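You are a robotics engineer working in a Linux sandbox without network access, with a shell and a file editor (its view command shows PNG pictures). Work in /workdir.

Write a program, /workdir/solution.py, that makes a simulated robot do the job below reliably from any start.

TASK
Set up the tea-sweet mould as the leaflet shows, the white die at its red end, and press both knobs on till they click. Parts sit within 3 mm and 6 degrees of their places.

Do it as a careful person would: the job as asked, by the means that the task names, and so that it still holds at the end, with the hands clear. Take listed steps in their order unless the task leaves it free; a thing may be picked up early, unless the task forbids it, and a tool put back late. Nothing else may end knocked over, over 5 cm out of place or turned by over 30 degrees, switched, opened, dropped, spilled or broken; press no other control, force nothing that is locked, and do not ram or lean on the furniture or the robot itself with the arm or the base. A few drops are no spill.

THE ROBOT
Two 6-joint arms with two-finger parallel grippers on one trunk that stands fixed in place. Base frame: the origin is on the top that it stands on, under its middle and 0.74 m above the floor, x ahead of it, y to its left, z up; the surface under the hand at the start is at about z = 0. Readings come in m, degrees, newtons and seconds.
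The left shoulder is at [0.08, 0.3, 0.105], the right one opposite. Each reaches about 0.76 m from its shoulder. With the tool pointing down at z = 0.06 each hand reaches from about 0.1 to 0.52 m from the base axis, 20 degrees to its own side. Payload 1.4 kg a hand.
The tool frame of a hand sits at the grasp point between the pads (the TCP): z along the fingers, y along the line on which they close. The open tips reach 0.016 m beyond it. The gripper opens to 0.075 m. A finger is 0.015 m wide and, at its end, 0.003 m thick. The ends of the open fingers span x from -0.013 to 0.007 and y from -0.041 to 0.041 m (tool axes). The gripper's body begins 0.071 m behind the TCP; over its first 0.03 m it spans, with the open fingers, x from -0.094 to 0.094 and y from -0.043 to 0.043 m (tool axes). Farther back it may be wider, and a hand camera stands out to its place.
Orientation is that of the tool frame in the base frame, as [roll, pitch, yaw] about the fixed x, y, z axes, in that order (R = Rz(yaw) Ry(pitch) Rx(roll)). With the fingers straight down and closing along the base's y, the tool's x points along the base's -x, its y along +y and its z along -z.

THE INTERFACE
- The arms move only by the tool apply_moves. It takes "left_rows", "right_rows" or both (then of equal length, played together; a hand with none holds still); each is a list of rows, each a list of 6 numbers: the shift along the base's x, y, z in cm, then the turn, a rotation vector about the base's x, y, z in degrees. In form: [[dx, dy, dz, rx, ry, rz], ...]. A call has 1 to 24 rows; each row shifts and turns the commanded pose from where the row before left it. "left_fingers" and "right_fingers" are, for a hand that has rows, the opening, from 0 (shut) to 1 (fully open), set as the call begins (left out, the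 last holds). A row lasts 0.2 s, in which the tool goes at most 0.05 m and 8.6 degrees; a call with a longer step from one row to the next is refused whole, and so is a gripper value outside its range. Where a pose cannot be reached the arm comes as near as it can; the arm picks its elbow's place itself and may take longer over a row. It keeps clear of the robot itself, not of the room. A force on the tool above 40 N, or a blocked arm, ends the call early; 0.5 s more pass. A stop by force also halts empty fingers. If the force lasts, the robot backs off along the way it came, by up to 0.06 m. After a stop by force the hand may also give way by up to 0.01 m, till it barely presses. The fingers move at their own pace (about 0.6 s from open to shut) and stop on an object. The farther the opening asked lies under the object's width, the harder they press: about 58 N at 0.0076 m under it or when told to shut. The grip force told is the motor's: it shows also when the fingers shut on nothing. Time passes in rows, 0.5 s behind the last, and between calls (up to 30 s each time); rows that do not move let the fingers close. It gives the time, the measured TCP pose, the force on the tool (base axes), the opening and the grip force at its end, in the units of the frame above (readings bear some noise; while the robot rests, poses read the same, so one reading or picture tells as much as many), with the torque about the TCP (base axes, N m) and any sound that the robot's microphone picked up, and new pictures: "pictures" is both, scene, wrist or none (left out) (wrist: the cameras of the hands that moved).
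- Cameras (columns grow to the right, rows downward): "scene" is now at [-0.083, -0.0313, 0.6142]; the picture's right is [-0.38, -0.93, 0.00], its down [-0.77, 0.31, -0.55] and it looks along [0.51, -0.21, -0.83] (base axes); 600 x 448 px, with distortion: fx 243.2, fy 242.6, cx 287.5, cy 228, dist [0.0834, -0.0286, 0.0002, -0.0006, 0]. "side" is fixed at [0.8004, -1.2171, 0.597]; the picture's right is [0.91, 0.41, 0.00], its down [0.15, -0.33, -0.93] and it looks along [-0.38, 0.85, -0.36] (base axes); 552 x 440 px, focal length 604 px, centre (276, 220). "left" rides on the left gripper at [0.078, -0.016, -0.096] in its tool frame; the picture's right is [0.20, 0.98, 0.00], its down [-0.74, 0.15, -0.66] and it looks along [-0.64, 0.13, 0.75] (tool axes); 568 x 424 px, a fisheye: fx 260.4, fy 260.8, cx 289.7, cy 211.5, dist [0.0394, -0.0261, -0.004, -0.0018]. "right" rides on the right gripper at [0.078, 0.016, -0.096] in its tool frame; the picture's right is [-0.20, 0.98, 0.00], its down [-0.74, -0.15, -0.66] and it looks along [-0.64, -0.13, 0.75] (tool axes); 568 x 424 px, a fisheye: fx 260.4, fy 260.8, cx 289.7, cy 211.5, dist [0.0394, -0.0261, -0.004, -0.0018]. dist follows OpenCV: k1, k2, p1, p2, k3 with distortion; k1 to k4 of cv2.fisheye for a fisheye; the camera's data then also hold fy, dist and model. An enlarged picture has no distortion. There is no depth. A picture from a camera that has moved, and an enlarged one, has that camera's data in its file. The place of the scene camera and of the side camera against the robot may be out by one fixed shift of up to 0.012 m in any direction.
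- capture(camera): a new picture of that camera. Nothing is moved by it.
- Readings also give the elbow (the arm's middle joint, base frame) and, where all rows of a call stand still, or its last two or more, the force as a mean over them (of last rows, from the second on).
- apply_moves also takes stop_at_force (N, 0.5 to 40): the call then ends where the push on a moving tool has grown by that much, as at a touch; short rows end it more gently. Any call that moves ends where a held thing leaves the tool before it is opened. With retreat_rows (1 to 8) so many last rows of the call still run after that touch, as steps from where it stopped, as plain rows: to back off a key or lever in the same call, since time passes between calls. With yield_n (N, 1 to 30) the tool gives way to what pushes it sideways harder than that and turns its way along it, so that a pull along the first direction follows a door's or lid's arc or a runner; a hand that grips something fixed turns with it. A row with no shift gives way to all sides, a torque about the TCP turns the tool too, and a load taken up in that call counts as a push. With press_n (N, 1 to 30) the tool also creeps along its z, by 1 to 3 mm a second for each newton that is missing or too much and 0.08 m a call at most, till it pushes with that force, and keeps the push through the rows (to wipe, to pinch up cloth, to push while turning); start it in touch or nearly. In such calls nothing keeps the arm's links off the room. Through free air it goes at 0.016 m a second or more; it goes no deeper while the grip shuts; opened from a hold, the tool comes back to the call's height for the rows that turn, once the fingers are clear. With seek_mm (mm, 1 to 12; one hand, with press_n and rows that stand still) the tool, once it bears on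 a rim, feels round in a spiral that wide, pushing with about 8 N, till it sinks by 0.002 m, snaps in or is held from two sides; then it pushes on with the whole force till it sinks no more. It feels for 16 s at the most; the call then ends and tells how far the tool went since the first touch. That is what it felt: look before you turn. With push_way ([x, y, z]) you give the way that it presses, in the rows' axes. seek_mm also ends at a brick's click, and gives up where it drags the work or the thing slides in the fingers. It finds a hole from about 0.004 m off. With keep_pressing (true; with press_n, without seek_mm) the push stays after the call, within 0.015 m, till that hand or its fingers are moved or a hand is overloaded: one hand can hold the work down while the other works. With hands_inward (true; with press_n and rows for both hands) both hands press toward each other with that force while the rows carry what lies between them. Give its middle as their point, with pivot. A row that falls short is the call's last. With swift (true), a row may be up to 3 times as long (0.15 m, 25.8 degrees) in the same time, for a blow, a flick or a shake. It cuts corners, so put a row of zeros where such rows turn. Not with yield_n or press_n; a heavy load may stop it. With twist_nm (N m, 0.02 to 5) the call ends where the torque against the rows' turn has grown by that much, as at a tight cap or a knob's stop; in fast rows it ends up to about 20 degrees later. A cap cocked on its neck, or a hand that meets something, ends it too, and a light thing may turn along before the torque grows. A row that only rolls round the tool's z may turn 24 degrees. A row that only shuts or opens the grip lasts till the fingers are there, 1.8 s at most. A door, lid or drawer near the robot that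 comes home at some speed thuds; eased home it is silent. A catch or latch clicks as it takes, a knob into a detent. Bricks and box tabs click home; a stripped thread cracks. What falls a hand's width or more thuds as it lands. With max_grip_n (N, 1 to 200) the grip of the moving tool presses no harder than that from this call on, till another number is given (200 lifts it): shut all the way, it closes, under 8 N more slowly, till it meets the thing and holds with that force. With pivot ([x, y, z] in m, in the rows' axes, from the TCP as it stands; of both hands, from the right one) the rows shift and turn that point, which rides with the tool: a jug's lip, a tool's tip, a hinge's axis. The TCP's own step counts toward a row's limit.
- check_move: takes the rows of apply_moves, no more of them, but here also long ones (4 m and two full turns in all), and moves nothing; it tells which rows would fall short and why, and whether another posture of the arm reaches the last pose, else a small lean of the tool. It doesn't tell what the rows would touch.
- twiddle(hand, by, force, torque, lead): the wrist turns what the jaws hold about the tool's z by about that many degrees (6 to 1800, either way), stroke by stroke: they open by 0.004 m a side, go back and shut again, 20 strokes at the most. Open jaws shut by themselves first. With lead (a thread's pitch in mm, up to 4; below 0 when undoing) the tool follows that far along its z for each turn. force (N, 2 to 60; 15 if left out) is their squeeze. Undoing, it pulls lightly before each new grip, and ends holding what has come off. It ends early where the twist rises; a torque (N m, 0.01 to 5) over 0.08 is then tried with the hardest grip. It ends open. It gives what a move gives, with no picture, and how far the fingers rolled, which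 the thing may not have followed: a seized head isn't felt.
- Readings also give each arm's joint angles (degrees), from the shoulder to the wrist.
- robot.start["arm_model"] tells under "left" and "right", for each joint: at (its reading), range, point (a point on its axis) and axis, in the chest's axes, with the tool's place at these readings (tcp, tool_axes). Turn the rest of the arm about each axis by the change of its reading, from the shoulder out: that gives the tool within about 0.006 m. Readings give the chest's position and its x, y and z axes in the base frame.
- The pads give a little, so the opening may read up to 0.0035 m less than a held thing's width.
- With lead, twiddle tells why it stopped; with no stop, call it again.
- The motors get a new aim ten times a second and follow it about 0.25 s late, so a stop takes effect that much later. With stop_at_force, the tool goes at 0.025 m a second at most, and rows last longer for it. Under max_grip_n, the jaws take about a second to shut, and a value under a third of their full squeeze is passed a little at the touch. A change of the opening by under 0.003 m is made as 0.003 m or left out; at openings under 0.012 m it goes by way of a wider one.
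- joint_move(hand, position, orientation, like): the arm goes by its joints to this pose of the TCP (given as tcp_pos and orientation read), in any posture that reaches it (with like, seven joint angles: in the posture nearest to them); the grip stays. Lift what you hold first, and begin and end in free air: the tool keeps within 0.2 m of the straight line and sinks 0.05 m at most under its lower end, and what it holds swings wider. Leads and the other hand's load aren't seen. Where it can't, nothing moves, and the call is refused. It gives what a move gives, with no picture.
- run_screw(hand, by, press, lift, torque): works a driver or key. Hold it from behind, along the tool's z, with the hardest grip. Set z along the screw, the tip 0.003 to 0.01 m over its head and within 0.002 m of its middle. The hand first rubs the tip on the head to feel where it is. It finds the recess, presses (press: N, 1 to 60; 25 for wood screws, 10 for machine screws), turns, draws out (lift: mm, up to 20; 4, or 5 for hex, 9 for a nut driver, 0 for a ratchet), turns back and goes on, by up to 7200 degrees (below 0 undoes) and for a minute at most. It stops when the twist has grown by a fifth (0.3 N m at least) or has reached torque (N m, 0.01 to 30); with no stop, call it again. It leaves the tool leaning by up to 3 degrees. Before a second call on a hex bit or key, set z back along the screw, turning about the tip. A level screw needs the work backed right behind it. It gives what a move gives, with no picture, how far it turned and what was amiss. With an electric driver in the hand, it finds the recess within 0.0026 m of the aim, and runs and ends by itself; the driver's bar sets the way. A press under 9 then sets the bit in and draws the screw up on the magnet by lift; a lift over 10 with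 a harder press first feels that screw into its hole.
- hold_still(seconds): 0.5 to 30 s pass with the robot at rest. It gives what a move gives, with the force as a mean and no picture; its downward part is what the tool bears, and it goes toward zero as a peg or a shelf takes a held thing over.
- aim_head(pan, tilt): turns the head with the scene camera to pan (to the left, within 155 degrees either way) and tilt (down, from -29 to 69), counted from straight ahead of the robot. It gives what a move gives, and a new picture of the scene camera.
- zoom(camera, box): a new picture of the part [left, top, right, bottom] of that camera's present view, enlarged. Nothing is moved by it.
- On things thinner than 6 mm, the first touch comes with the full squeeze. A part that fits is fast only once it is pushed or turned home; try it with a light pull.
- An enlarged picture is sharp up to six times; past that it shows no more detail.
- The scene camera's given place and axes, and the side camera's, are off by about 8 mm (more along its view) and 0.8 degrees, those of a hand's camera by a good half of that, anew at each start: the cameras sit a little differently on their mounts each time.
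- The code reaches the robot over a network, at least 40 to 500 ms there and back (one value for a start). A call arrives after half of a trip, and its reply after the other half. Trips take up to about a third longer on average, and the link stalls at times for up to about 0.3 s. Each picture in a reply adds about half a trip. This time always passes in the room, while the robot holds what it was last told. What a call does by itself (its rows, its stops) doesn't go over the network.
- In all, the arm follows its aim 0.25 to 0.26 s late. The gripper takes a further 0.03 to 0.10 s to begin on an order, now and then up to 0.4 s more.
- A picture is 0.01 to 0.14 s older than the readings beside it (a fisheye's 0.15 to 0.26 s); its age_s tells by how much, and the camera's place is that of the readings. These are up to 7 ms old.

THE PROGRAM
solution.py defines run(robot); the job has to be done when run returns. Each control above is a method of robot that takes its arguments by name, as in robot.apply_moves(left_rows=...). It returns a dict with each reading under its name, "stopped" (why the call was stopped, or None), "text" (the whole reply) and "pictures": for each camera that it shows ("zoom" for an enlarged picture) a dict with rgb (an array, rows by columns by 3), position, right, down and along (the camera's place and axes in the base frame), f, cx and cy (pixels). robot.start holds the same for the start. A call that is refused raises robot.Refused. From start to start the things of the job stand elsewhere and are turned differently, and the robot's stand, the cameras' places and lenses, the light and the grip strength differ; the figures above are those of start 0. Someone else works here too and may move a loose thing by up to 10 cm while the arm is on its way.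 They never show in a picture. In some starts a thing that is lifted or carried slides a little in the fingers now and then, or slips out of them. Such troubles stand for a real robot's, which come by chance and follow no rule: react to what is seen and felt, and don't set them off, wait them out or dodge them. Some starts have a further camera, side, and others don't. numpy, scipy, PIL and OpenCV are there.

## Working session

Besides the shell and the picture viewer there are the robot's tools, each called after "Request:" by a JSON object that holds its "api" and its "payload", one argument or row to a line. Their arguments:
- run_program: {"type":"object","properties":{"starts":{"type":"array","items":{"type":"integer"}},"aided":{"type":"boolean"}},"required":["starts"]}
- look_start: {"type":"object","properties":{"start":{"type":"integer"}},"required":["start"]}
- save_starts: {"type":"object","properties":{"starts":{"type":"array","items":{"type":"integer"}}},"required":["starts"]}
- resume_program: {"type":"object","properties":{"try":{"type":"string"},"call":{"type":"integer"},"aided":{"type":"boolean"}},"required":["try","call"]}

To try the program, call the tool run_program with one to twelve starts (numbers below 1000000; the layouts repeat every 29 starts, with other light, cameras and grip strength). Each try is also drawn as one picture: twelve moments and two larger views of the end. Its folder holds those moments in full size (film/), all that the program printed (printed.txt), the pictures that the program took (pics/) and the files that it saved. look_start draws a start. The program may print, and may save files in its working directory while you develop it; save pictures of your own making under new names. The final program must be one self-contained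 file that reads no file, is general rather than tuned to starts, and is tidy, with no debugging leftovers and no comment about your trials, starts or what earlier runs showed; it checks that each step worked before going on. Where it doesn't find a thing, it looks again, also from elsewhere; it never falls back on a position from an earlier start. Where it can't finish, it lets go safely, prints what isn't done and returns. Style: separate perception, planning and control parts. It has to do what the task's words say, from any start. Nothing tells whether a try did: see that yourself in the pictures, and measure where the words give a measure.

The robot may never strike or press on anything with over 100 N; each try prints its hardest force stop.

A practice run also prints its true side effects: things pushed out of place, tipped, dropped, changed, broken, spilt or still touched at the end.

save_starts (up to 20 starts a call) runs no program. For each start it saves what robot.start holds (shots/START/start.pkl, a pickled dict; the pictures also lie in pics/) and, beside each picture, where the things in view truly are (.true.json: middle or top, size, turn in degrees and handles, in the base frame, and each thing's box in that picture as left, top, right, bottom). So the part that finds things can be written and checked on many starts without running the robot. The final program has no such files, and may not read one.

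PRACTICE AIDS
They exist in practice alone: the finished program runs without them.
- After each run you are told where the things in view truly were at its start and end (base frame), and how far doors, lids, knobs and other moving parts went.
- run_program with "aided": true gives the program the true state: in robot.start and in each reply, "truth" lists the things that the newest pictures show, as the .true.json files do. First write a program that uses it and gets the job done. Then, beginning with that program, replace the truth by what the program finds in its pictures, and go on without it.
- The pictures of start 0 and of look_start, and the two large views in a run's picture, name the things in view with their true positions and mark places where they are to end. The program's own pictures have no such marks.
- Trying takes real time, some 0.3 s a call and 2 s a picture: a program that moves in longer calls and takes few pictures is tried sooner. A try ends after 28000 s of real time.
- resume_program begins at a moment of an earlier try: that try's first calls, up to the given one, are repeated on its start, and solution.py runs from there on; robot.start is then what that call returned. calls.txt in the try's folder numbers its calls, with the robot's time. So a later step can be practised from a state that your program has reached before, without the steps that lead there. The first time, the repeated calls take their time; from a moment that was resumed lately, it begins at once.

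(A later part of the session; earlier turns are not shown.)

```bash
cd /workdir && cat src/e_eyes.py
```

```text
@dataclass
class Sighting:
    """A fitted shape as a camera saw it, for the calibration."""
    q: np.ndarray
    T: np.ndarray
    weights: np.ndarray

    @classmethod
    def of(cls, q, view, fit, shift_noise, turn_noise):
        axes = np.kron(np.eye(2), fit.T[:3, :3])
        spread = np.linalg.inv(axes.T @ fit.information @ axes + np.eye(6)) + np.diag(spreads(shift_noise, turn_noise) ** 2)
        return cls(q, inv(view.T) @ fit.T, np.linalg.cholesky(np.linalg.inv(spread)).T)

    def miss(self, T):
        return self.weights @ untwist(inv(self.T) @ T)


def spreads(mm, degrees):
    return np.r_[np.ones(3) * mm * MM, np.ones(3) * degrees * DEG]


MOUNT_SPREAD = spreads((3, 3, 5), 0.45)
SCENE_SPREAD = spreads((9, 9, 12), 0.8)
STAND_SPREAD = spreads((9, 5, 4), (0.5, 1.0, 0.4))
JOINT_SPREAD = np.radians((0.6, 0.5, 0.6, 3, 1.5, 3.5))
ON_TABLE = spreads((20, 20, 0.4), (0.4, 0.4, 12))       # how freely a resting part is fitted
ON_MOULD = spreads((20, 20, 5), (0.7, 0.7, 12))
FAR_REACHES = (10, 7, 5, 3, 2, 1.2, 0.8, 0.8)


def calibrate(model, moulds, fingers, guess, guess_spread):
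    """Sets the model's errors so that they explain the sightings. Gives the mould's pose."""
    foot = pose(p=model.kinematics.foot)

    def adopt(x):
        model.offsets, model.mount_error = x[:6] * JOINT_SPREAD, twist(x[6:12] * MOUNT_SPREAD)
        model.stand = foot @ twist(x[12:18] * STAND_SPREAD) @ inv(foot)
        along, across, yaw = x[18:] * guess_spread
        return guess @ flat_pose(along, across, 0, yaw)

    def misses(x):
        mould = adopt(x)
        tool = inv(model.given_mount @ model.mount_error)
        return np.concatenate([x] + [seen.miss(inv(model.camera(seen.q)) @ mould) for seen in moulds]
                              + [seen.miss(tool) for seen in fingers])

    start = least_squares(misses, np.zeros(21), xtol=1e-4).x
    return adopt(least_squares(misses, start, loss="soft_l1", f_scale=2, xtol=1e-4).x)


@dataclass
class Find:
    score: float
    T: np.ndarray


def groundings(kind, view, T):
    """The pose moved along the line of sight until the part stands on the table and in a tray, the likelier first."""
    beside = apply(T, kind.probes(apply(inv(T), view.eye))[1])
    pixels = view.project(beside)
    weights = np.exp(-beside[:, 2] / (10 * MM)) * view.shows(pixels)
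    on_table = view.lookup(view.share("table"), pixels) @ weights > 0.35 * weights.sum()
    floors = [0.0] if kind is BOARD else [0.0, TRAY_FLOOR] if on_table else [TRAY_FLOOR, 0.0]
    ray = (T[:3, 3] - view.eye) / (T[2, 3] - view.eye[2])
    return [pose(T[:3, :3], view.eye + ray * (floor + kind.depth(T) - view.eye[2])) for floor in floors]


def rated(kind, views, T, spread):
    fit = (fit_plank if kind is BOARD else fit_pose)(kind, views, T, spread)
    colour = max(colour_match(kind, view, fit.T)[0] for view in views)
    return Find(np.sqrt(colour * fit.matched / max(fit.shown, 50)), fit.T)


def distinct(finds, kind):
    """The best of each group of finds that lie in one place, best first."""
    kept = []
    for find in sorted(finds, key=lambda find: -find.score):
        if all(kind.solid.distance(apply(inv(other.T) @ find.T, kind.skin * 0.6)).min() > 0 for other in kept):
            kept.append(find)
    return kept


def best_fit(shape, views, starts, spread, prior, axes=None, reaches=FAR_REACHES):
    return max((fit_pose(shape, views, start, spread, prior, axes, reaches) for start in starts), key=lambda fit: fit.quality)


def fit_plank(plank, views, guess, spread, axes=None, starts=None):
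    """Fits the mould or the board. Their holes repeat, so a poor fit is tried again one hole further."""
    fit = best_fit(plank, views, starts or [guess], spread, guess, axes)
    if fit.good(100, 0.93):
        return fit
    return best_fit(plank, views, [fit.T @ flat_pose(x * MM, 0) for x in (0, -42, -21, 21, 42)], spread, guess, axes)


def fit_leaflet(view, starts):
    """The leaflet's pose, if one of these starts leads to it."""
    fits = [fit_pose(LEAFLET, [view], T, spreads((40, 40, 15), (1, 1, 8)), reaches=(30, 30, 25, 20, 14, 10, 7, 5)) for T in starts]
    dbg("leaflet", [], [], [round(fit.quality, 2) for fit in fits]) #DBG
    best = max(fits, key=lambda fit: fit.quality, default=None)
    if best is None or best.quality < 0.52:
        return None
    T = levelled(best.T)
    starts = [T @ flat_pose(0, y * MM, 0, yaw * DEG) for y in (-8, 0, 8) for yaw in (-2, 0, 2)]
    return levelled(best_fit(LEAFLET, [view], starts, spreads((20, 20, 0.3), (0.05, 0.05, 5)), T, reaches=(7, 5, 4, 4)).T)


class Eyes:
    """Takes the pictures and keeps the world up to date."""

    GOOD, SURE = 0.6, 0.85      # scores of finds
    CLOSE = 0.25                # from this near, a part's size tells how far off it is

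    def __init__(self, robot, world):
        self.robot, self.world = robot, world
        self.tints = {}
        self.scene_error = np.eye(4)
        self.table = None       # its outline
        self.bare = None        # places on it with nothing around them
        self.spots = None       # those that are well in sight, to set things down
        self.decoys = []        # kinds and poses that did not stand up to a closer look
        self.ready = False      # whether the head's camera is registered

    # ----- pictures -----

    def picture(self, camera, T=None, bodies=()):
        picture = self.robot.capture(camera=camera)["pictures"][camera]
        view = View(picture, camera_pose(picture) @ self.scene_error if T is None else T)
        view.hide(bodies)
        self.tints[camera] = view.balance(self.tints.get(camera))
        return view

    def enlarged(self, camera, view, points):
        pixels = view.project(points)
        middle, half = (pixels.max(0) + pixels.min(0)) / 2, np.maximum(np.ptp(pixels, axis=0) / 2, 45)
        middle = np.clip(middle, 45, view.size - 45)
        box = np.r_[np.maximum(middle - half, 0), np.minimum(middle + half, view.size)]
        zoom = View(self.robot.zoom(camera=camera, box=[int(side) for side in box])["pictures"]["zoom"], view.T)
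        zoom.table = view.table
        return zoom

    @staticmethod
    def hand_bodies(arm, sides=(-1, 1)):
        return [apply(arm.tool, body) for body in Hand(arm.opening).bodies(sides)]

    def hand_view(self, arm):
        return self.picture(arm.hand, arm.model.camera(arm.q), self.hand_bodies(arm))

    def hand_views(self, arm, points):
        """The hand camera's picture, and the part of it around these points enlarged."""
        view = self.hand_view(arm)
        return [view, self.enlarged(arm.hand, view, points)]

    def in_front(self, view, T, but=()):
        """The bodies of the known things that may hide something at T."""
        bodies = [body for part in self.world.parts if part not in but for body in part.bodies()
                  if part.kind is not BOARD and gap(part.T, view.T) < gap(T, view.T)]
        return bodies + [apply(self.world.leaflet, LEAFLET.solid.vertices)]

    def refine(self, kind, views, T):
        """Fits a part that rests near T, and rates the result."""
        if self.world.floor_at(T[:3, 3]):
            return rated(kind, views, T, ON_MOULD)
        likely, *others = groundings(kind, views[0], T)
        find = rated(kind, views, likely, ON_TABLE)
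        if others and find.score < self.SURE and gap(T, views[0].T) < self.CLOSE:
            other = rated(kind, views, others[0], ON_TABLE)
            find = other if other.score > find.score + 0.07 else find
        return find

    # ----- the head's camera -----

    def find_table(self, view):
        """Outlines the table, a rectangle around the bare patches that come near the robot, and notes where it is bare."""
        grid = np.stack(np.meshgrid(np.arange(-0.1, 1.0, 0.005), np.arange(-0.9, 0.9, 0.005), 0.0), -1)[:, :, 0]
        pixels = view.project(grid)
        bare = ((view.lookup(view.share("table"), pixels) > 0.4) & view.shows(pixels)).astype(np.uint8)
        patches = cv2.morphologyEx(bare, cv2.MORPH_OPEN, np.ones((7, 7)))
        labels = cv2.connectedComponents(patches)[1]
        near = cv2.findNonZero(np.isin(labels, labels[(np.linalg.norm(grid, axis=2) < 0.35) & (patches > 0)]).astype(np.uint8))
        top = cv2.fillConvexPoly(np.zeros_like(bare), cv2.boxPoints(cv2.minAreaRect(near)).round().astype(np.int32), 1)
        self.table = ConvexHull(grid[patches & top > 0][:, :2]).equations
        room = cv2.distanceTransform(cv2.morphologyEx(bare & top, cv2.MORPH_CLOSE, np.ones((2, 2))), cv2.DIST_L2, 3)
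        self.bare = grid[room > 8]
        self.spots = self.bare[(self.bare[:, 0] > 0.09) & (abs(self.bare[:, 1] + 0.13) < 0.49)]

    def on_table(self, points):
        return (points[:, :2] @ self.table[:, :2].T + self.table[:, 2]).max(1) < -8 * MM

    def find_leaflet(self, view):
        return fit_leaflet(view, [T for _, T in search(LEAFLET, view, self.on_table, 0.0)[:5]])

    def hiding_places(self):
        """Places all over the table, those first around which the head's camera sees the least bare table."""
        grid = np.array(list(itertools.product(np.arange(0.1, 0.9, 0.12), np.arange(-0.76, 0.8, 0.12), [0.0])))
        grid = grid[self.on_table(grid)]
        return sorted(grid, key=lambda place: (np.linalg.norm(self.bare - place, axis=1) < 0.08).sum())

    def find_fixtures(self):
        """Finds the mould and the leaflet in the head's picture."""
        view = self.picture("scene")
        self.find_table(view)
        moulds, self.world.leaflet = search(MOULD, view, self.on_table, 0.0), self.find_leaflet(view)
        if not moulds or self.world.leaflet is None:
            return False
        T = moulds[0][1]
        band = np.array([(x, y, MOULD_TOP) for x in range(150, 220, 4) for y in (-20, 0, 20)]) * MM
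        reds = [view.lookup(view.share("red"), view.project(apply(T, band * (end, 1, 1)))).sum() for end in (-1, 1)]
        T = T @ flat_pose(0, 0, 0, np.pi * np.argmax(reds))
        mould = fit_plank(MOULD, [view], T, spreads((30, 30, 8), (1, 1, 5)))
        self.world.move_mould(mould.T)
        dbg("fixtures", [view], [(MOULD, mould.T), (LEAFLET, self.world.leaflet)], mould.matched, mould.shown, reds) #DBG
        return max(reds) > 2 and mould.good(100, 0.4)

    def register_scene(self):
        """Corrects the head camera's place, so that it sees the mould where the hand's camera did."""
        view = self.picture("scene")
        mould = self.world.mould
        zoom = self.enlarged("scene", view, apply(mould, MOULD.solid.vertices * 1.25))
        starts = turned_guesses(MOULD, view, mould, 3) + [mould]
        fit = fit_plank(MOULD, [zoom], mould, SCENE_SPREAD, view.T, starts)
        dbg("register", [zoom], [(MOULD, fit.T)], fit.matched, fit.shown, untwist(inv(view.T) @ mould @ inv(fit.T) @ view.T) * S6) #DBG
        if fit.good(150, 0.7):
            self.scene_error = self.scene_error @ inv(view.T) @ mould @ inv(fit.T) @ view.T
        self.ready = True

    def find_mould_again(self, wide):
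        """Follows the mould if it has been moved."""
        old, assembly = self.world.mould, self.world.assembly()
        zoom = self.enlarged("scene", wide, apply(old, MOULD.solid.vertices * 1.5))
        fit = fit_plank(assembly, [zoom], old, ON_TABLE)
        if not fit.good(150, 0.75):
            hits = [T @ flat_pose(0, 0, 0, np.pi * (T[:3, 0] @ old[:3, 0] < 0))
                    for kind in (MOULD, BOARD) for _, T in search(kind, wide, self.on_table, 0.0)[:2]]
            fit = fit_plank(assembly, [zoom], old, ON_TABLE * (3, 3, 1, 1, 1, 1), starts=[fit.T, *map(levelled, hits)])
        dbg("mould again", [zoom], [(assembly, fit.T)], fit.matched, fit.shown, untwist(inv(old) @ fit.T) * S6) #DBG
        if fit.good(150, 0.6) and np.linalg.norm(untwist(inv(old) @ fit.T) / spreads(5, 1.5)) > 1:
            self.world.move_mould(fit.T)

    def find_obstacles_again(self, wide):
        leaflet = fit_leaflet(wide, [self.world.leaflet])
        leaflet = self.find_leaflet(wide) if leaflet is None else leaflet
        if leaflet is not None:
            self.world.leaflet = leaflet
        starts = [flat_pose(x * MM, y * MM) for x in (-14, 0, 14) for y in (-14, 0, 14)]
        mast = best_fit(MAST, [wide], starts, spreads((15, 15, 1), 0.5), np.eye(4), reaches=FAR_REACHES[:4])
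        dbg("mast", [], [], mast.matched, mast.shown, mast.quality, mast.T[:3, 3] * 1000) #DBG
        if mast.good(35, 0.6):
            self.world.mast = levelled(mast.T)

    def survey(self):
        """Looks over the table from the head for the loose parts whose places are unknown."""
        wide = self.picture("scene")
        self.find_table(wide)
        self.find_mould_again(wide)
        self.find_obstacles_again(wide)
        corners = np.array(list(itertools.product((-0.2, 0.2), (-0.2, 0.2), (0.0, 0.04))))
        tiles = [self.enlarged("scene", wide, corners + (x, y, 0)) for x in (0.26, 0.6) for y in (-0.45, -0.12, 0.2)]
        self.find_missing(lambda kind: [wide] if kind is BOARD else tiles)
        dbg("survey", tiles, [(p.kind, p.T) for p in self.world.parts if p.T is not None] + [(LEAFLET, self.world.leaflet)]) #DBG

    def find_missing(self, views_for, bodies=()):
        for kind in (BOARD, STICK, KNOB, *DIES):
            missing = [part for part in self.world.loose(kind) if part.T is None]
            if missing:
                finds = self.finds(kind, views_for(kind), self.on_table, bodies)
                dbg("finds " + kind.name, [], [], [(round(f.score, 2), *(f.T[:3, 3] * 1000).round().tolist(), round(f.T[2, 2])) for f in finds[:3]]) #DBG
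                for part, find in zip(missing, finds):
                    if find.score > self.GOOD:
                        part.T = kind.at_rest(find.T)

    def finds(self, kind, views, allowed, bodies=(), but=()):
        """Parts of this kind in these pictures, other than the known ones."""
        known = [body for part in self.world.parts if part not in but and part.kind.colour == kind.colour
                 for body in part.bodies()]
        finds = []
        for view in views:
            view.hide([*bodies, *known, apply(self.world.leaflet, LEAFLET.solid.vertices)])
            for floor in self.world.floors():
                hits = search(kind, view, lambda points: allowed(points) & (self.world.floor_at(points) == floor),
                              floor or TRAY_FLOOR / 2, kind.rests)
                for _, T in hits[:6]:
                    find = self.refine(kind, [view], T)
                    find.score -= lying(find.T) * (0.07 if gap(T, view.T) < self.CLOSE else 0.15)
                    find.score -= 0.12 * sum(decoy is kind and gap(place, find.T) < 0.03 for decoy, place in self.decoys)
                    finds.append(find)
        return distinct([find for find in finds if self.on_table(find.T[None, :3, 3])[0]], kind)

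    def doubt(self, part, T):
        """Forgets a part's place, and trusts finds there less from now on."""
        self.decoys.append((part.kind, T))
        part.T = None

    # ----- the hands' cameras -----

    def sight_mould(self, arm, moulds, fingers):
        """Adds what this hand's camera now shows of the mould and of the fingers to the calibration's lists."""
        view, assembly = self.hand_view(arm), self.world.assembly()
        guess, spread = self.world.mould, spreads((20, 20, 15), 5)
        fit = fit_plank(assembly, [view], guess, spread, view.T)
        if not fit.good(100, 0.85):
            fit = fit_plank(assembly, [view], guess, spread, view.T, turned_guesses(MOULD, view, guess, 11, 6))
        dbg("calibration", [view], [(assembly, fit.T)], fit.matched, fit.shown, untwist(inv(guess) @ fit.T) * S6) #DBG
        if fit.good(100, 0.78):
            moulds.append(Sighting.of(arm.q, view, fit, 1.0, 0.2))
        view.hide([])
        fit = fit_pose(Hand(arm.opening), [view], arm.tool, MOUNT_SPREAD, axes=view.T)
        if fit.good(60, 0.7):
            fingers.append(Sighting.of(arm.q, view, fit, 0.4, 0.3))

    def look_around(self, arm):
        """Looks from the hand for the loose parts whose places are unknown."""
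        view = self.hand_view(arm)
        self.find_missing(lambda kind: [view], self.hand_bodies(arm))
        dbg("around", [view], [(p.kind, p.T) for p in self.world.loose() if p.T is not None]) #DBG

    def look_at(self, arm, part):
        """Measures a loose part, and its neighbours, from the hand. Tells whether it is there."""
        view, hand, kind = self.hand_view(arm), self.hand_bodies(arm), part.kind
        place = part.T[:3, 3]
        if kind.round and self.in_sight(view, hand, part) < 0.45:      # its neighbours hide it, so the last look stands
            return True
        for other in self.world.loose():
            if other is part or other.T is not None and np.linalg.norm(other.T[:3, 3] - place) < 0.16:
                self.track(view, hand, other, other is part)
        if part.T is None:
            dbg("lost " + kind.name, [view], []) #DBG
            return False
        views = [view, self.enlarged(arm.hand, view, apply(part.T, kind.solid.vertices * 1.3))]
        for each in views:
            each.hide(hand + self.in_front(view, part.T, [part]))
        find = self.refine(kind, views, part.T)
        if find.score < self.SURE:
            others = [self.refine(kind, views, T) for T in kind.attitudes(part.T)]
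            find = max([find] + others, key=lambda find: find.score - 0.03 * lying(find.T))
        part.T = kind.at_rest(self.right_way_round(kind, views[1], find.T) if kind.round else find.T)
        if find.score > self.SURE:
            self.decoys = [(decoy, T) for decoy, T in self.decoys if gap(T, find.T) > 0.03]
        elif find.score < 0.4:
            self.doubt(part, part.T)
        dbg("look " + kind.name, views, [(kind, find.T)], find.score, find.T[:3, 3] * 1000, (find.T[:3, 3] - place) * 1000, round(find.T[2, 2], 2)) #DBG
        return part.T is not None

    def in_sight(self, view, hand, part):
        """Hides in the view what is in front of the part, and gives the share of the part that is left."""
        view.hide(hand + self.in_front(view, part.T, [part]))
        return view.shows(view.project(apply(part.T, part.kind.skin))).mean()

    @staticmethod
    def right_way_round(kind, view, T):
        """The pose of a die or knob, by the end in view: a die has its flower on top, a knob its hole below."""
        ends = [T, T @ pose(rot(Y * np.pi))]
        near, far = ends if apply(inv(T), view.eye)[2] > 0 else ends[::-1]
        detail = relief(view, near @ pose(p=UP * kind.solid.half[1]))
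        dbg("end " + kind.name, [], [], detail and float(detail * 100), near is T, round(T[2, 2])) #DBG
        if detail is None:
            return T
        return near if (detail < 0.018 if kind is KNOB else detail > 0.009) else far

    def track(self, view, hand, part, needed):
        """Follows a loose part in this view, also if it has been moved."""
        def near(points):
            return np.linalg.norm(points[:, :2] - last[:2, 3], axis=1) < 0.15

        if self.in_sight(view, hand, part) < 0.9 and not needed:
            return
        last, find = part.T, self.refine(part.kind, [view], part.T)
        if find.score < 0.7:
            finds = self.finds(part.kind, [view], near, hand, [part])
            dbg("track " + part.kind.name, [], [], find.score, [(round(f.score, 2), round(gap(f.T, last) * 1000)) for f in finds[:2]]) #DBG
            find = max([find] + finds, key=lambda find: find.score - 0.5 * gap(find.T, last))
        if find.score > self.GOOD - 0.1 * needed:
            part.T = part.kind.at_rest(find.T)
        elif needed:
            self.doubt(part, last)

    def fit_load(self, arm, views):
        """Measures how the held part sits in the fingers."""
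        kind, hold = arm.load.part.kind, arm.load.hold
        camera_side = arm.model.given_mount[1, 3]
        bodies = self.hand_bodies(arm, [np.sign(camera_side)] if abs(camera_side) > kind.width / 2 else [])
        for other, T in self.world.assembly().pieces if kind is not BOARD else ():
            body = apply(self.world.mould @ T, other.solid.vertices)
            if other.round and np.linalg.norm(body.mean(0) - views[0].eye) < gap(arm.held, views[0].T) - 10 * MM:
                bodies.append(body)
        for view in views:
            view.hide(bodies)
        fit = fit_pose(kind, views, arm.held, spreads((3, 0.6, 3), (0.6, 2, 0.6)), axes=arm.tool, reaches=FAR_REACHES[2:])
        if not fit.good(60, 0.8):
            slides = itertools.product((-6 * MM, 0, 6 * MM), (0, 6 * MM, 12 * MM), (-12 * DEG, 0, 12 * DEG))
            starts = [arm.tool @ pose(rot(Y * turn), (x, 0, z)) @ inv(hold) for x, z, turn in slides]
            slid = best_fit(kind, views, starts, spreads((10, 0.6, 10), (1, 15, 1)), arm.held, arm.tool, FAR_REACHES[1:])
            dbg("slid?", [], [], (fit.matched, fit.shown), (slid.matched, slid.shown), fit.quality, slid.quality, untwist(inv(arm.tool) @ slid.T @ hold) * S6) #DBG
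            fit = slid if slid.quality > fit.quality + 0.12 else fit
        return fit

    def fit_mould(self, arm, views, guess, spread, bodies):
        """Measures the mould as this hand's camera sees it; `bodies` hide some of it."""
        assembly, axes = self.world.assembly(), pose(p=arm.tool[:3, 3])
        for view in views:
            view.hide(self.hand_bodies(arm) + bodies)
        fit = fit_pose(assembly, views, guess, spread, axes=axes, reaches=FAR_REACHES[2:])
        if not fit.good(0, 0.75):
            moved = fit_plank(assembly, views, guess, spreads((15, 15, 4), (1, 1, 4)), axes)
            dbg("mould moved?", [], [], (fit.matched, fit.shown), (moved.matched, moved.shown), untwist(inv(guess) @ moved.T) * S6) #DBG
            fit = moved if moved.matched > 80 and moved.quality > fit.quality + 0.08 else fit
        return fit

    def inspect(self, arm, mould, spread):
        """Measures the held part and the mould in the same pictures. Gives the mould's fit."""
        kind = arm.load.part.kind
        around = np.array(list(itertools.product((-0.03, 0.03), (-0.03, 0.03), (-0.035, 0.02))))
        views = self.hand_views(arm, arm.held[:3, 3] + around)
        load = self.fit_load(arm, views)
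        base = self.fit_mould(arm, views, mould, spread, [apply(load.T, kind.solid.vertices)])
        dbg("inspect " + kind.name, views, [(self.world.assembly(), base.T), (kind, load.T)], (load.matched, load.shown), untwist(inv(arm.tool) @ load.T @ arm.load.hold) * S6, (base.matched, base.shown), untwist(inv(mould) @ base.T) * S6, unhide=True) #DBG
        if not load.good(40, 0.4):
            raise Mishap(f"the {kind.name} cannot be made out in the fingers")
        arm.load.hold = inv(load.T) @ arm.tool
        return base

    def check(self, arm, kind, seat, mould):
        """Measures a part that should lie at `seat` in the mould's frame. Gives its pose there, or None."""
        views = self.hand_views(arm, apply(mould @ seat, kind.solid.vertices * 1.6))
        base = self.fit_mould(arm, views, mould, spreads(3, 1), [apply(mould @ seat, kind.solid.vertices)])
        for view in views:
            view.hide(self.hand_bodies(arm))
        shape = Group([(kind, np.eye(4))], [(other, inv(seat) @ T) for other, T in self.world.assembly().pieces if T is not seat])
        T = base.T @ seat
        fit = fit_pose(shape, views, T, spreads(1.5, 1), reaches=FAR_REACHES[3:])
        if not fit.good(25, 0.6):
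            starts = [T @ flat_pose(x * MM, 0, z * MM) for x in (-5, 0, 5) for z in (0, 5, 10)]
            other = best_fit(shape, views, starts, spreads(6, 6), T, reaches=FAR_REACHES[1:])
            dbg("misplaced?", [], [], (fit.matched, fit.shown), (other.matched, other.shown), untwist(inv(T) @ other.T) * S6) #DBG
            fit = other if other.quality > fit.quality + 0.2 else fit
        dbg("check " + kind.name, views, [(self.world.assembly(), base.T), (shape, fit.T)], (fit.matched, fit.shown), (base.matched, base.shown), untwist(inv(T) @ fit.T) * S6, colour_match(kind, views[1], fit.T), unhide=True) #DBG
        if base.good(100, 0.7):
            self.world.move_mould(base.T)
        if fit.good(25, 0.45):
            return inv(base.T) @ fit.T
        return seat if colour_match(kind, views[1], T)[0] > 0.3 else None

    def slide_of(self, arm, stick, middle):
        """Measures how far a seated stick lies along its groove from `middle`."""
        found = self.check(arm, STICK, stick.seat, self.world.mould)
        if found is None:
            raise Mishap("a stick cannot be made out under the board")
        slid = (inv(middle) @ found)[0, 3]
        dbg("slide", [], [], slid * 1000) #DBG
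        stick.seat = middle @ flat_pose(slid, 0)
        self.world.move_mould(self.world.mould)
        return slid
```

```bash
cd /workdir && cat src/a_geometry.py src/b_kinematics.py; cat dev/dbg.py dev/ed.py
```

```text
import itertools
from contextlib import contextmanager
from dataclasses import dataclass, replace
from functools import cache

import cv2
import numpy as np
from scipy.optimize import least_squares
from scipy.spatial import ConvexHull

# =====================================================================================================
# Geometry (metres and radians; a pose is a 4 x 4 matrix)
# =====================================================================================================

MM = 0.001
DEG = np.pi / 180
X, Y, UP = np.eye(3)


def unit(v):
    v = np.asarray(v, float)
    return v / np.maximum(np.linalg.norm(v, axis=-1, keepdims=True), 1e-12)


def rot(vector):
    return cv2.Rodrigues(np.asarray(vector, float))[0]


def rotvec(R):
    return cv2.Rodrigues(np.ascontiguousarray(R[:3, :3]))[0].ravel()


def pose(R=None, p=(0, 0, 0)):
    T = np.eye(4)
    if R is not None:
        T[:3, :3] = R
    T[:3, 3] = p
    return T


def flat_pose(x, y, z=0.0, yaw=0.0):
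    return pose(rot(UP * yaw), (x, y, z))


def inv(T):
    return pose(T[:3, :3].T, -T[:3, :3].T @ T[:3, 3])


def apply(T, points):
    return np.asarray(points, float) @ T[:3, :3].T + T[:3, 3]


def twist(xi):
    """The pose for a shift xi[:3] and a rotation vector xi[3:]."""
    return pose(rot(xi[3:]), xi[:3])


def untwist(T):
    return np.r_[T[:3, 3], rotvec(T)]


def shifted(T, shift):
    return pose(T[:3, :3], T[:3, 3] + shift)


def gap(A, B):
    """The distance between the origins of two poses."""
    return np.linalg.norm(A[:3, 3] - B[:3, 3])


def angle_between(A, B):
    return np.linalg.norm(rotvec(inv(A) @ B))


def alike(A, B, distance, angle):
    return gap(A, B) < distance and angle_between(A, B) < angle


def upright(T):
    return T[2, 2] > 0.5


def lying(T):
    return abs(T[2, 2]) < 0.5


def levelled(T):
    return flat_pose(T[0, 3], T[1, 3], 0, yaw_of(T))


def camera_pose(picture):
    return pose(rot(rotvec(np.array([picture["right"], picture["down"], picture["along"]]).T)), picture["position"])


def yaw_of(T):
    return np.arctan2(T[1, 0], T[0, 0])


def wrap(angle, period=2 * np.pi):
    return (angle + period / 2) % period - period / 2


def from_euler(degrees):
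    roll, pitch, yaw = np.radians(degrees)
    return rot(UP * yaw) @ rot(Y * pitch) @ rot(X * roll)


def to_euler(R):
    return np.degrees([np.arctan2(R[2, 1], R[2, 2]), np.arcsin(np.clip(-R[2, 0], -1, 1)), yaw_of(R)])


class Kinematics:
    """One arm: a yaw joint, three parallel pitch joints, a sideways wrist joint and a roll joint."""

    JOINTS = [0, 1, 3, 4, 5, 6]

    def __init__(self, model, chest):
        self.at = np.radians(model["at"])[self.JOINTS]
        self.limits = np.radians(model["range"])[self.JOINTS]
        self.points = apply(chest, np.array(model["point"])[self.JOINTS])
        self.axes = unit(np.array(model["axis"])[self.JOINTS] @ chest[:3, :3].T)
        self.tool = chest @ pose(rot(rotvec(np.array(model["tool_axes"]).T)), model["tcp"])
        self.foot = self.points[0] * (1, 1, 0)
        self.out = unit(np.cross(self.axes[1], UP))
        # The wrist point is where the last two axes cross.
        wrist = self.points[5] + self.axes[5] * ((self.points[4] - self.points[5]) @ self.axes[5])
        self.wrist_in_tool = apply(inv(self.tool), wrist)
        chain = [self._in_plane(p - self.foot, self.out) for p in (*self.points[1:4], wrist)]
        self.shoulder = chain[0]
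        self.links = np.diff(chain)
        straight = self.at[2] - np.angle(self.links[1] / self.links[0])
        self.limits[2, 0] = straight + 12 * DEG

    @staticmethod
    def _in_plane(v, out):
        """A vector of the arm's plane as a complex number whose angle grows with the pitch joints."""
        return complex(v[2], v @ out)

    def forward(self, q):
        T = np.eye(4)
        for axis, point, turn in zip(self.axes, self.points, q - self.at):
            R = rot(axis * turn)
            T = T @ pose(R, point - R @ point)
        return T @ self.tool

    def inverse(self, T, bend=0.0):
        """The elbow-up joint angles for a tool pose, or for the nearest that leaves the elbow bent by `bend`."""
        wrist = apply(T, self.wrist_in_tool) - self.foot
        out = unit(wrist * (1, 1, 0))
        swing = np.arctan2(np.cross(self.out, out)[2], self.out @ out)
        R = rot(-UP * swing) @ T[:3, :3] @ self.tool[:3, :3].T
        pitch_axis, side_axis, roll_axis = self.axes[3:]
        roll_now = R @ roll_axis
        side = np.arcsin(np.clip(roll_now @ pitch_axis, -1, 1)) - np.arcsin(roll_axis @ pitch_axis)
        side *= np.sign(np.cross(side_axis, roll_axis) @ pitch_axis)
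        pitch = np.angle(self._in_plane(roll_now, self.out) / self._in_plane(roll_axis, self.out))
        roll = rotvec(rot(-side_axis * side) @ rot(-pitch_axis * pitch) @ R) @ roll_axis
        span = self._in_plane(wrist, out) - self.links[2] * np.exp(1j * pitch) - self.shoulder
        upper, fore = abs(self.links[:2])
        span *= min(1, abs(upper + fore * np.exp(1j * bend)) / abs(span))
        cosine = (abs(span) ** 2 + upper ** 2 - fore ** 2) / (2 * upper * abs(span))
        elbow = span / abs(span) * upper * np.exp(-1j * np.arccos(np.clip(cosine, -1, 1)))
        first, second = np.angle(elbow / self.links[0]), np.angle((span - elbow) / self.links[1])
        return wrap(self.at + (swing * self.axes[0][2], first, second - first, pitch - second, side, roll))

    def slack(self, q):
        """How far each joint is from its nearer limit."""
        return np.minimum(q - self.limits[:, 0], self.limits[:, 1] - q)


class ArmModel:
    """Where a hand and its camera truly are for given readings: each joint reads off by a fixed angle
    and droops under the arm's weight, and the arm and its camera sit a little off their given places."""

    def __init__(self, start, hand):
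        self.hand = hand
        self.kinematics = Kinematics(start["arm_model"][hand], pose(np.array(start["chest axes"]).T, start["chest position"]))
        self.given_mount = inv(self.read_pose(start)) @ camera_pose(start["pictures"][hand])
        self.offsets = np.zeros(6)
        self.mount_error = np.eye(4)
        self.stand = np.eye(4)

    def read_pose(self, reply):
        return pose(from_euler(reply[self.hand + "_orientation"]), reply[self.hand + "_tcp_pos"])

    @property
    def foot(self):
        return apply(self.stand, self.kinematics.foot) * (1, 1, 0)

    def errors(self, q):
        upper_arm, hand = np.sin(q[1]), np.sin(q[1:4].sum())
        return self.offsets + np.radians((0, 0.6 * upper_arm + 0.13 * hand, 0.13 * hand, 0.7 * hand, 0.7 * np.cos(q[4]), 0))

    def tool(self, q):
        return self.stand @ self.kinematics.forward(q + self.errors(q))

    def camera(self, q):
        return self.tool(q) @ self.given_mount @ self.mount_error

    def joints(self, T, bend=0.0):
        q = self.kinematics.inverse(inv(self.stand) @ T, bend)
        return q - self.errors(q - self.offsets)

    def nearest_joints(self, T):
        return np.clip(self.joints(T, 16 * DEG), *(self.kinematics.limits + (DEG, -DEG)).T)
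"""Development hooks: log, overlays, record and replay."""
import sys,os,pickle,time,json,glob,numpy as np,cv2
np.set_printoptions(linewidth=220,suppress=True,precision=2,legacy='1.25')
S6=np.array([1e3]*3+[180/np.pi]*3)
STATE={'n':0,'t':0,'k':0,'out':'dbg','pe':None,'save':True}
class Rec:
    def __init__(s,robot):
        s._r=robot; s.Refused=robot.Refused; s.start=robot.start; dbg_start(s); s.f=open('log.pkl','wb'); s._put('start',{},s.start)
    def _put(s,n,k,r):
        r=dict(r); r['pictures']={c:{a:b for a,b in P.items() if a!='rgb'} for c,P in r.get('pictures',{}).items()}
        pickle.dump((n,k,r),s.f); s.f.flush()
    def __getattr__(s,n):
        f=getattr(s._r,n)
        def g(**k):
            STATE['n']+=1
            try: r=f(**k)
            except s.Refused as e:
                s._put(n,k,{'refused':str(e)}); print('REFUSED',n,e); raise
            STATE['t']=r.get('t',STATE['t']); s._put(n,k,r); return r
        return g
def read_log(run):
    f=open(f'/workdir/runs/{run}/log.pkl','rb'); L=[]; files=[p for p in sorted(glob.glob(f'/workdir/runs/{run}/pics/*.png'),key=lambda p:int(os.path.basename(p).split('_')[0])) if '/000_' not in p]
    while True:
        try: L.append(pickle.load(f))
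        except EOFError: return L
        for c,P in L[-1][2]['pictures'].items(): P['file']=(files.pop(0) if files else None) if len(L)>1 else f'/workdir/runs/{run}/pics/000_{c}.png'
def with_rgb(run,i,r):
    r=dict(r); r['pictures']={c:dict(P,rgb=cv2.imread(P['file'])[...,::-1].copy()) for c,P in r.get('pictures',{}).items()}; return r
class End(BaseException): pass
class Replay:
    class Refused(Exception): pass
    def __init__(s,run): s.run=run; s.L=read_log(run); s.i=0; s.start=with_rgb(run,0,s.L[0][2]); STATE['n']=0; STATE['k']=0
    def __getattr__(s,n):
        def g(**k):
            j=s.i+1
            while j<len(s.L) and s.L[j][0]=='apply_moves' and n!='apply_moves': j+=1
            if j>=len(s.L): raise End()
            if n=='apply_moves' and s.L[j][0]!=n: return s.last
            if s.L[j][0]!=n: print('diverged',n,s.L[j][0]); raise End()
            s.i=STATE['n']=j; r=s.L[j][2]
            if 'refused' in r: raise s.Refused(r['refused'])
            if 't' in r: s.last=r
            return with_rgb(s.run,j,r)
        return g
def dbg_wrap(robot): return robot if isinstance(robot,Replay) else Rec(robot)
def dbg(tag,views,items,*args,unhide=False):
    print(f"[{STATE['n']} {STATE['t']:.0f}s] {tag}:",*[round(a,2) if isinstance(a,float) else a for a in args],flush=True,file=out())
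    if not views or not STATE['save']: return
    pe=sys._getframe(1).f_globals['project_edges']; ims=[]
    for v in views:
        im=np.clip(v.image-4,0,255); im=np.where((v.hidden>0)[...,None],im*.85+[18,0,18],im).astype(np.uint8); h=v.hidden
        if unhide: v.hidden=v.blind
        for shape,T in items:
            for q in pe(v,T,shape)[1]: cv2.circle(im,tuple((q*8).round().astype(int).tolist()),5,(0,255,255),-1,cv2.LINE_AA,3)
        v.hidden=h; ims.append(im)
    H=max(i.shape[0] for i in ims); ims=[np.pad(i,((0,H-i.shape[0]),(0,600-i.shape[1]),(0,0))) for i in ims]
    im=np.hstack(ims) if len(ims)<6 else np.vstack([np.hstack(ims[:3]),np.hstack(ims[3:6])])
    os.makedirs(STATE['out'],exist_ok=True); cv2.imwrite(f"{STATE['out']}/{STATE['n']:03d}_{tag.replace(' ','_')}.jpg",im[...,::-1],[1,92])

def out():
    if STATE['out']!='dbg': return sys.stdout
    if 'f' not in STATE: STATE['f']=open('dbg.txt','w')
    return STATE['f']
SKIP=("left_","right_","chest","head","t:","right joints","left joints")
def dbg_reply(arm,reply):
    extra=[l for l in reply['text'].splitlines() if not l.startswith(SKIP)]
    if extra or reply['stopped']: dbg('reply',[],[],reply['stopped'],extra,[k for k in reply if not k.startswith(SKIP+('text','pictures','stopped')) and k!='t'])
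def dbg_trace(e):
    import traceback
    dbg('MISHAP',[],[],repr(e))
    if type(e).__name__!='Mishap': traceback.print_exc(file=out()); print('BUG',repr(e))
def dbg_checkpoint(job,left):
    w,e=job.world,job.eyes
    st=dict(left=len(left),mould=w.mould,leaflet=w.leaflet,parts=[(p.T,p.seat) for p in w.parts],eyes={k:v for k,v in e.__dict__.items() if k not in('robot','world','decoys')},active=job.active and job.active.hand,
      arms=[dict(model={k:v for k,v in a.model.__dict__.items() if k!='kinematics'},kin=a.model.kinematics.__dict__,rest={k:v for k,v in a.__dict__.items() if k in('command','adrift','bias')}) for a in job.arms])
    dbg('checkpoint',[],[],len(left))
    if STATE['out']=='dbg': os.makedirs('state',exist_ok=True); pickle.dump(st,open(f"state/{STATE['n']}.pkl",'wb'))
def dbg_resume(job,left):
    if job.robot.start['t']<1: return False
    run,n=open('/workdir/dev/resume.txt').read().split(); st=pickle.load(open(f'/workdir/runs/{run}/state/{n}.pkl','rb')); w=job.world
    STATE['n']=int(n); del left[:len(left)-st['left']]; w.mould,w.leaflet=st['mould'],st['leaflet']; job.eyes.__dict__.update(st['eyes'])
    for p,(T,seat) in zip(w.parts,st['parts']): p.T,p.seat=T,seat
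    for a,d in zip(job.arms,st['arms']):
        a.model.__dict__.update(d['model']); a.model.kinematics.__dict__.update(d['kin']); a.__dict__.update(d['rest'])
        if a.hand==st['active']: job.active=a
    return True
def dbg_start(robot):
    """A resumed program's start lacks the arm model: fill it in from the earlier try."""
    if robot.start.get('t',1)<1: return
    run,n=open('/workdir/dev/resume.txt').read().split(); L=read_log(run); first=L[0][2]
    base=int(open(f'/workdir/runs/{run}/base.txt').read()) if os.path.exists(f'/workdir/runs/{run}/base.txt') else 0
    last=[r for _,_,r in L[:int(n)-base+1] if 'right_tcp_pos' in r][-1]
    robot.start={**first,**last,'pictures':first['pictures'],'arm_model':first['arm_model']}; open('base.txt','w').write(n)
def dbg_final(robot):
    if 'truth' not in robot.start: return
    T={(t['name'],*t['centre']):t for t in robot.capture(camera='scene')['truth']}.values()
    b=[t for t in T if 'mould base' in t['name']][0]; a=np.radians(b['yaw']); R=np.array([[np.cos(a),np.sin(a),0],[-np.sin(a),np.cos(a),0],[0,0,1]])
    seats={'stick':[(-135,33),(135,33)],'six-hole':[(0,54)],'knob':[(-160,77.5),(160,77.5)],**{c:[(x,36)] for c,x in zip("white yellow green pink blue black".split(),range(-105,106,42))}}; out_=[]
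    for k,S in seats.items():
        for t in T:
            if k in t['name'] and ('die' in t['name'] or k in('stick','six-hole') or 'wooden knob' in t['name']):
                p=R@(np.array(t['centre'])-(*b['centre'][:2],0))*1000; out_.append(f"{k} {min(np.linalg.norm(p-(x,0,z)) for x,z in S):.1f}"+(f" tilt {t['tilt']}" if t['tilt']>3 else ''))
    print('TRUTH',', '.join(out_))
DROPPED=set()
def dbg_drop(job,plan,part):
    f='/workdir/dev/drop.txt'; names=open(f).read().split() if os.path.exists(f) else []
    if part.kind.name.split()[0] not in names or id(part) in DROPPED: return
    DROPPED.add(id(part)); g=sys._getframe(1).f_globals; arm=plan.arm; T=g['shifted'](arm.tool,g['UP']*.075)
    arm.straight(T,.02)
    if part.kind.round and 'topple' in names:
        H=arm.held; k=len(DROPPED); opts=[g['shifted'](g['pose'](g['rot'](arm.tool[:3,1]*s*.85)@arm.tool[:3,:3],arm.tool[:3,3]),-g['UP']*.01*(k%3)) for s in (-1,1)]
        arm.straight(min(opts,key=lambda P:job.planner.strain(arm.model,P)),.02)
    if part.kind.name=='stick':
        H=arm.held; opts=[g['shifted'](H@g['pose'](g['rot'](g['X']*s*.95))@arm.load.hold,-g['UP']*.035) for s in (-1,1)]
        arm.straight(min(opts,key=lambda P:job.planner.strain(arm.model,P)),.02)
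    arm.grip(.075); arm.grip(.075); raise g['Mishap']('practice drop')
def sub(f,a,b):
    f='/workdir/src/'+[n for n in __import__('os').listdir('/workdir/src') if n.startswith(f)][0]
    s=open(f).read(); assert s.count(a)==1,(f,a,s.count(a)); open(f,'w').write(s.replace(a,b))
def cut(f,a,b,new):
    f='/workdir/src/'+[n for n in __import__('os').listdir('/workdir/src') if n.startswith(f)][0]
    s=open(f).read(); assert s.count(a)==1,(f,a,s.count(a)); i=s.index(a); j=s.index(b,i+1) if b else len(s); open(f,'w').write(s[:i]+new+s[j:])
```

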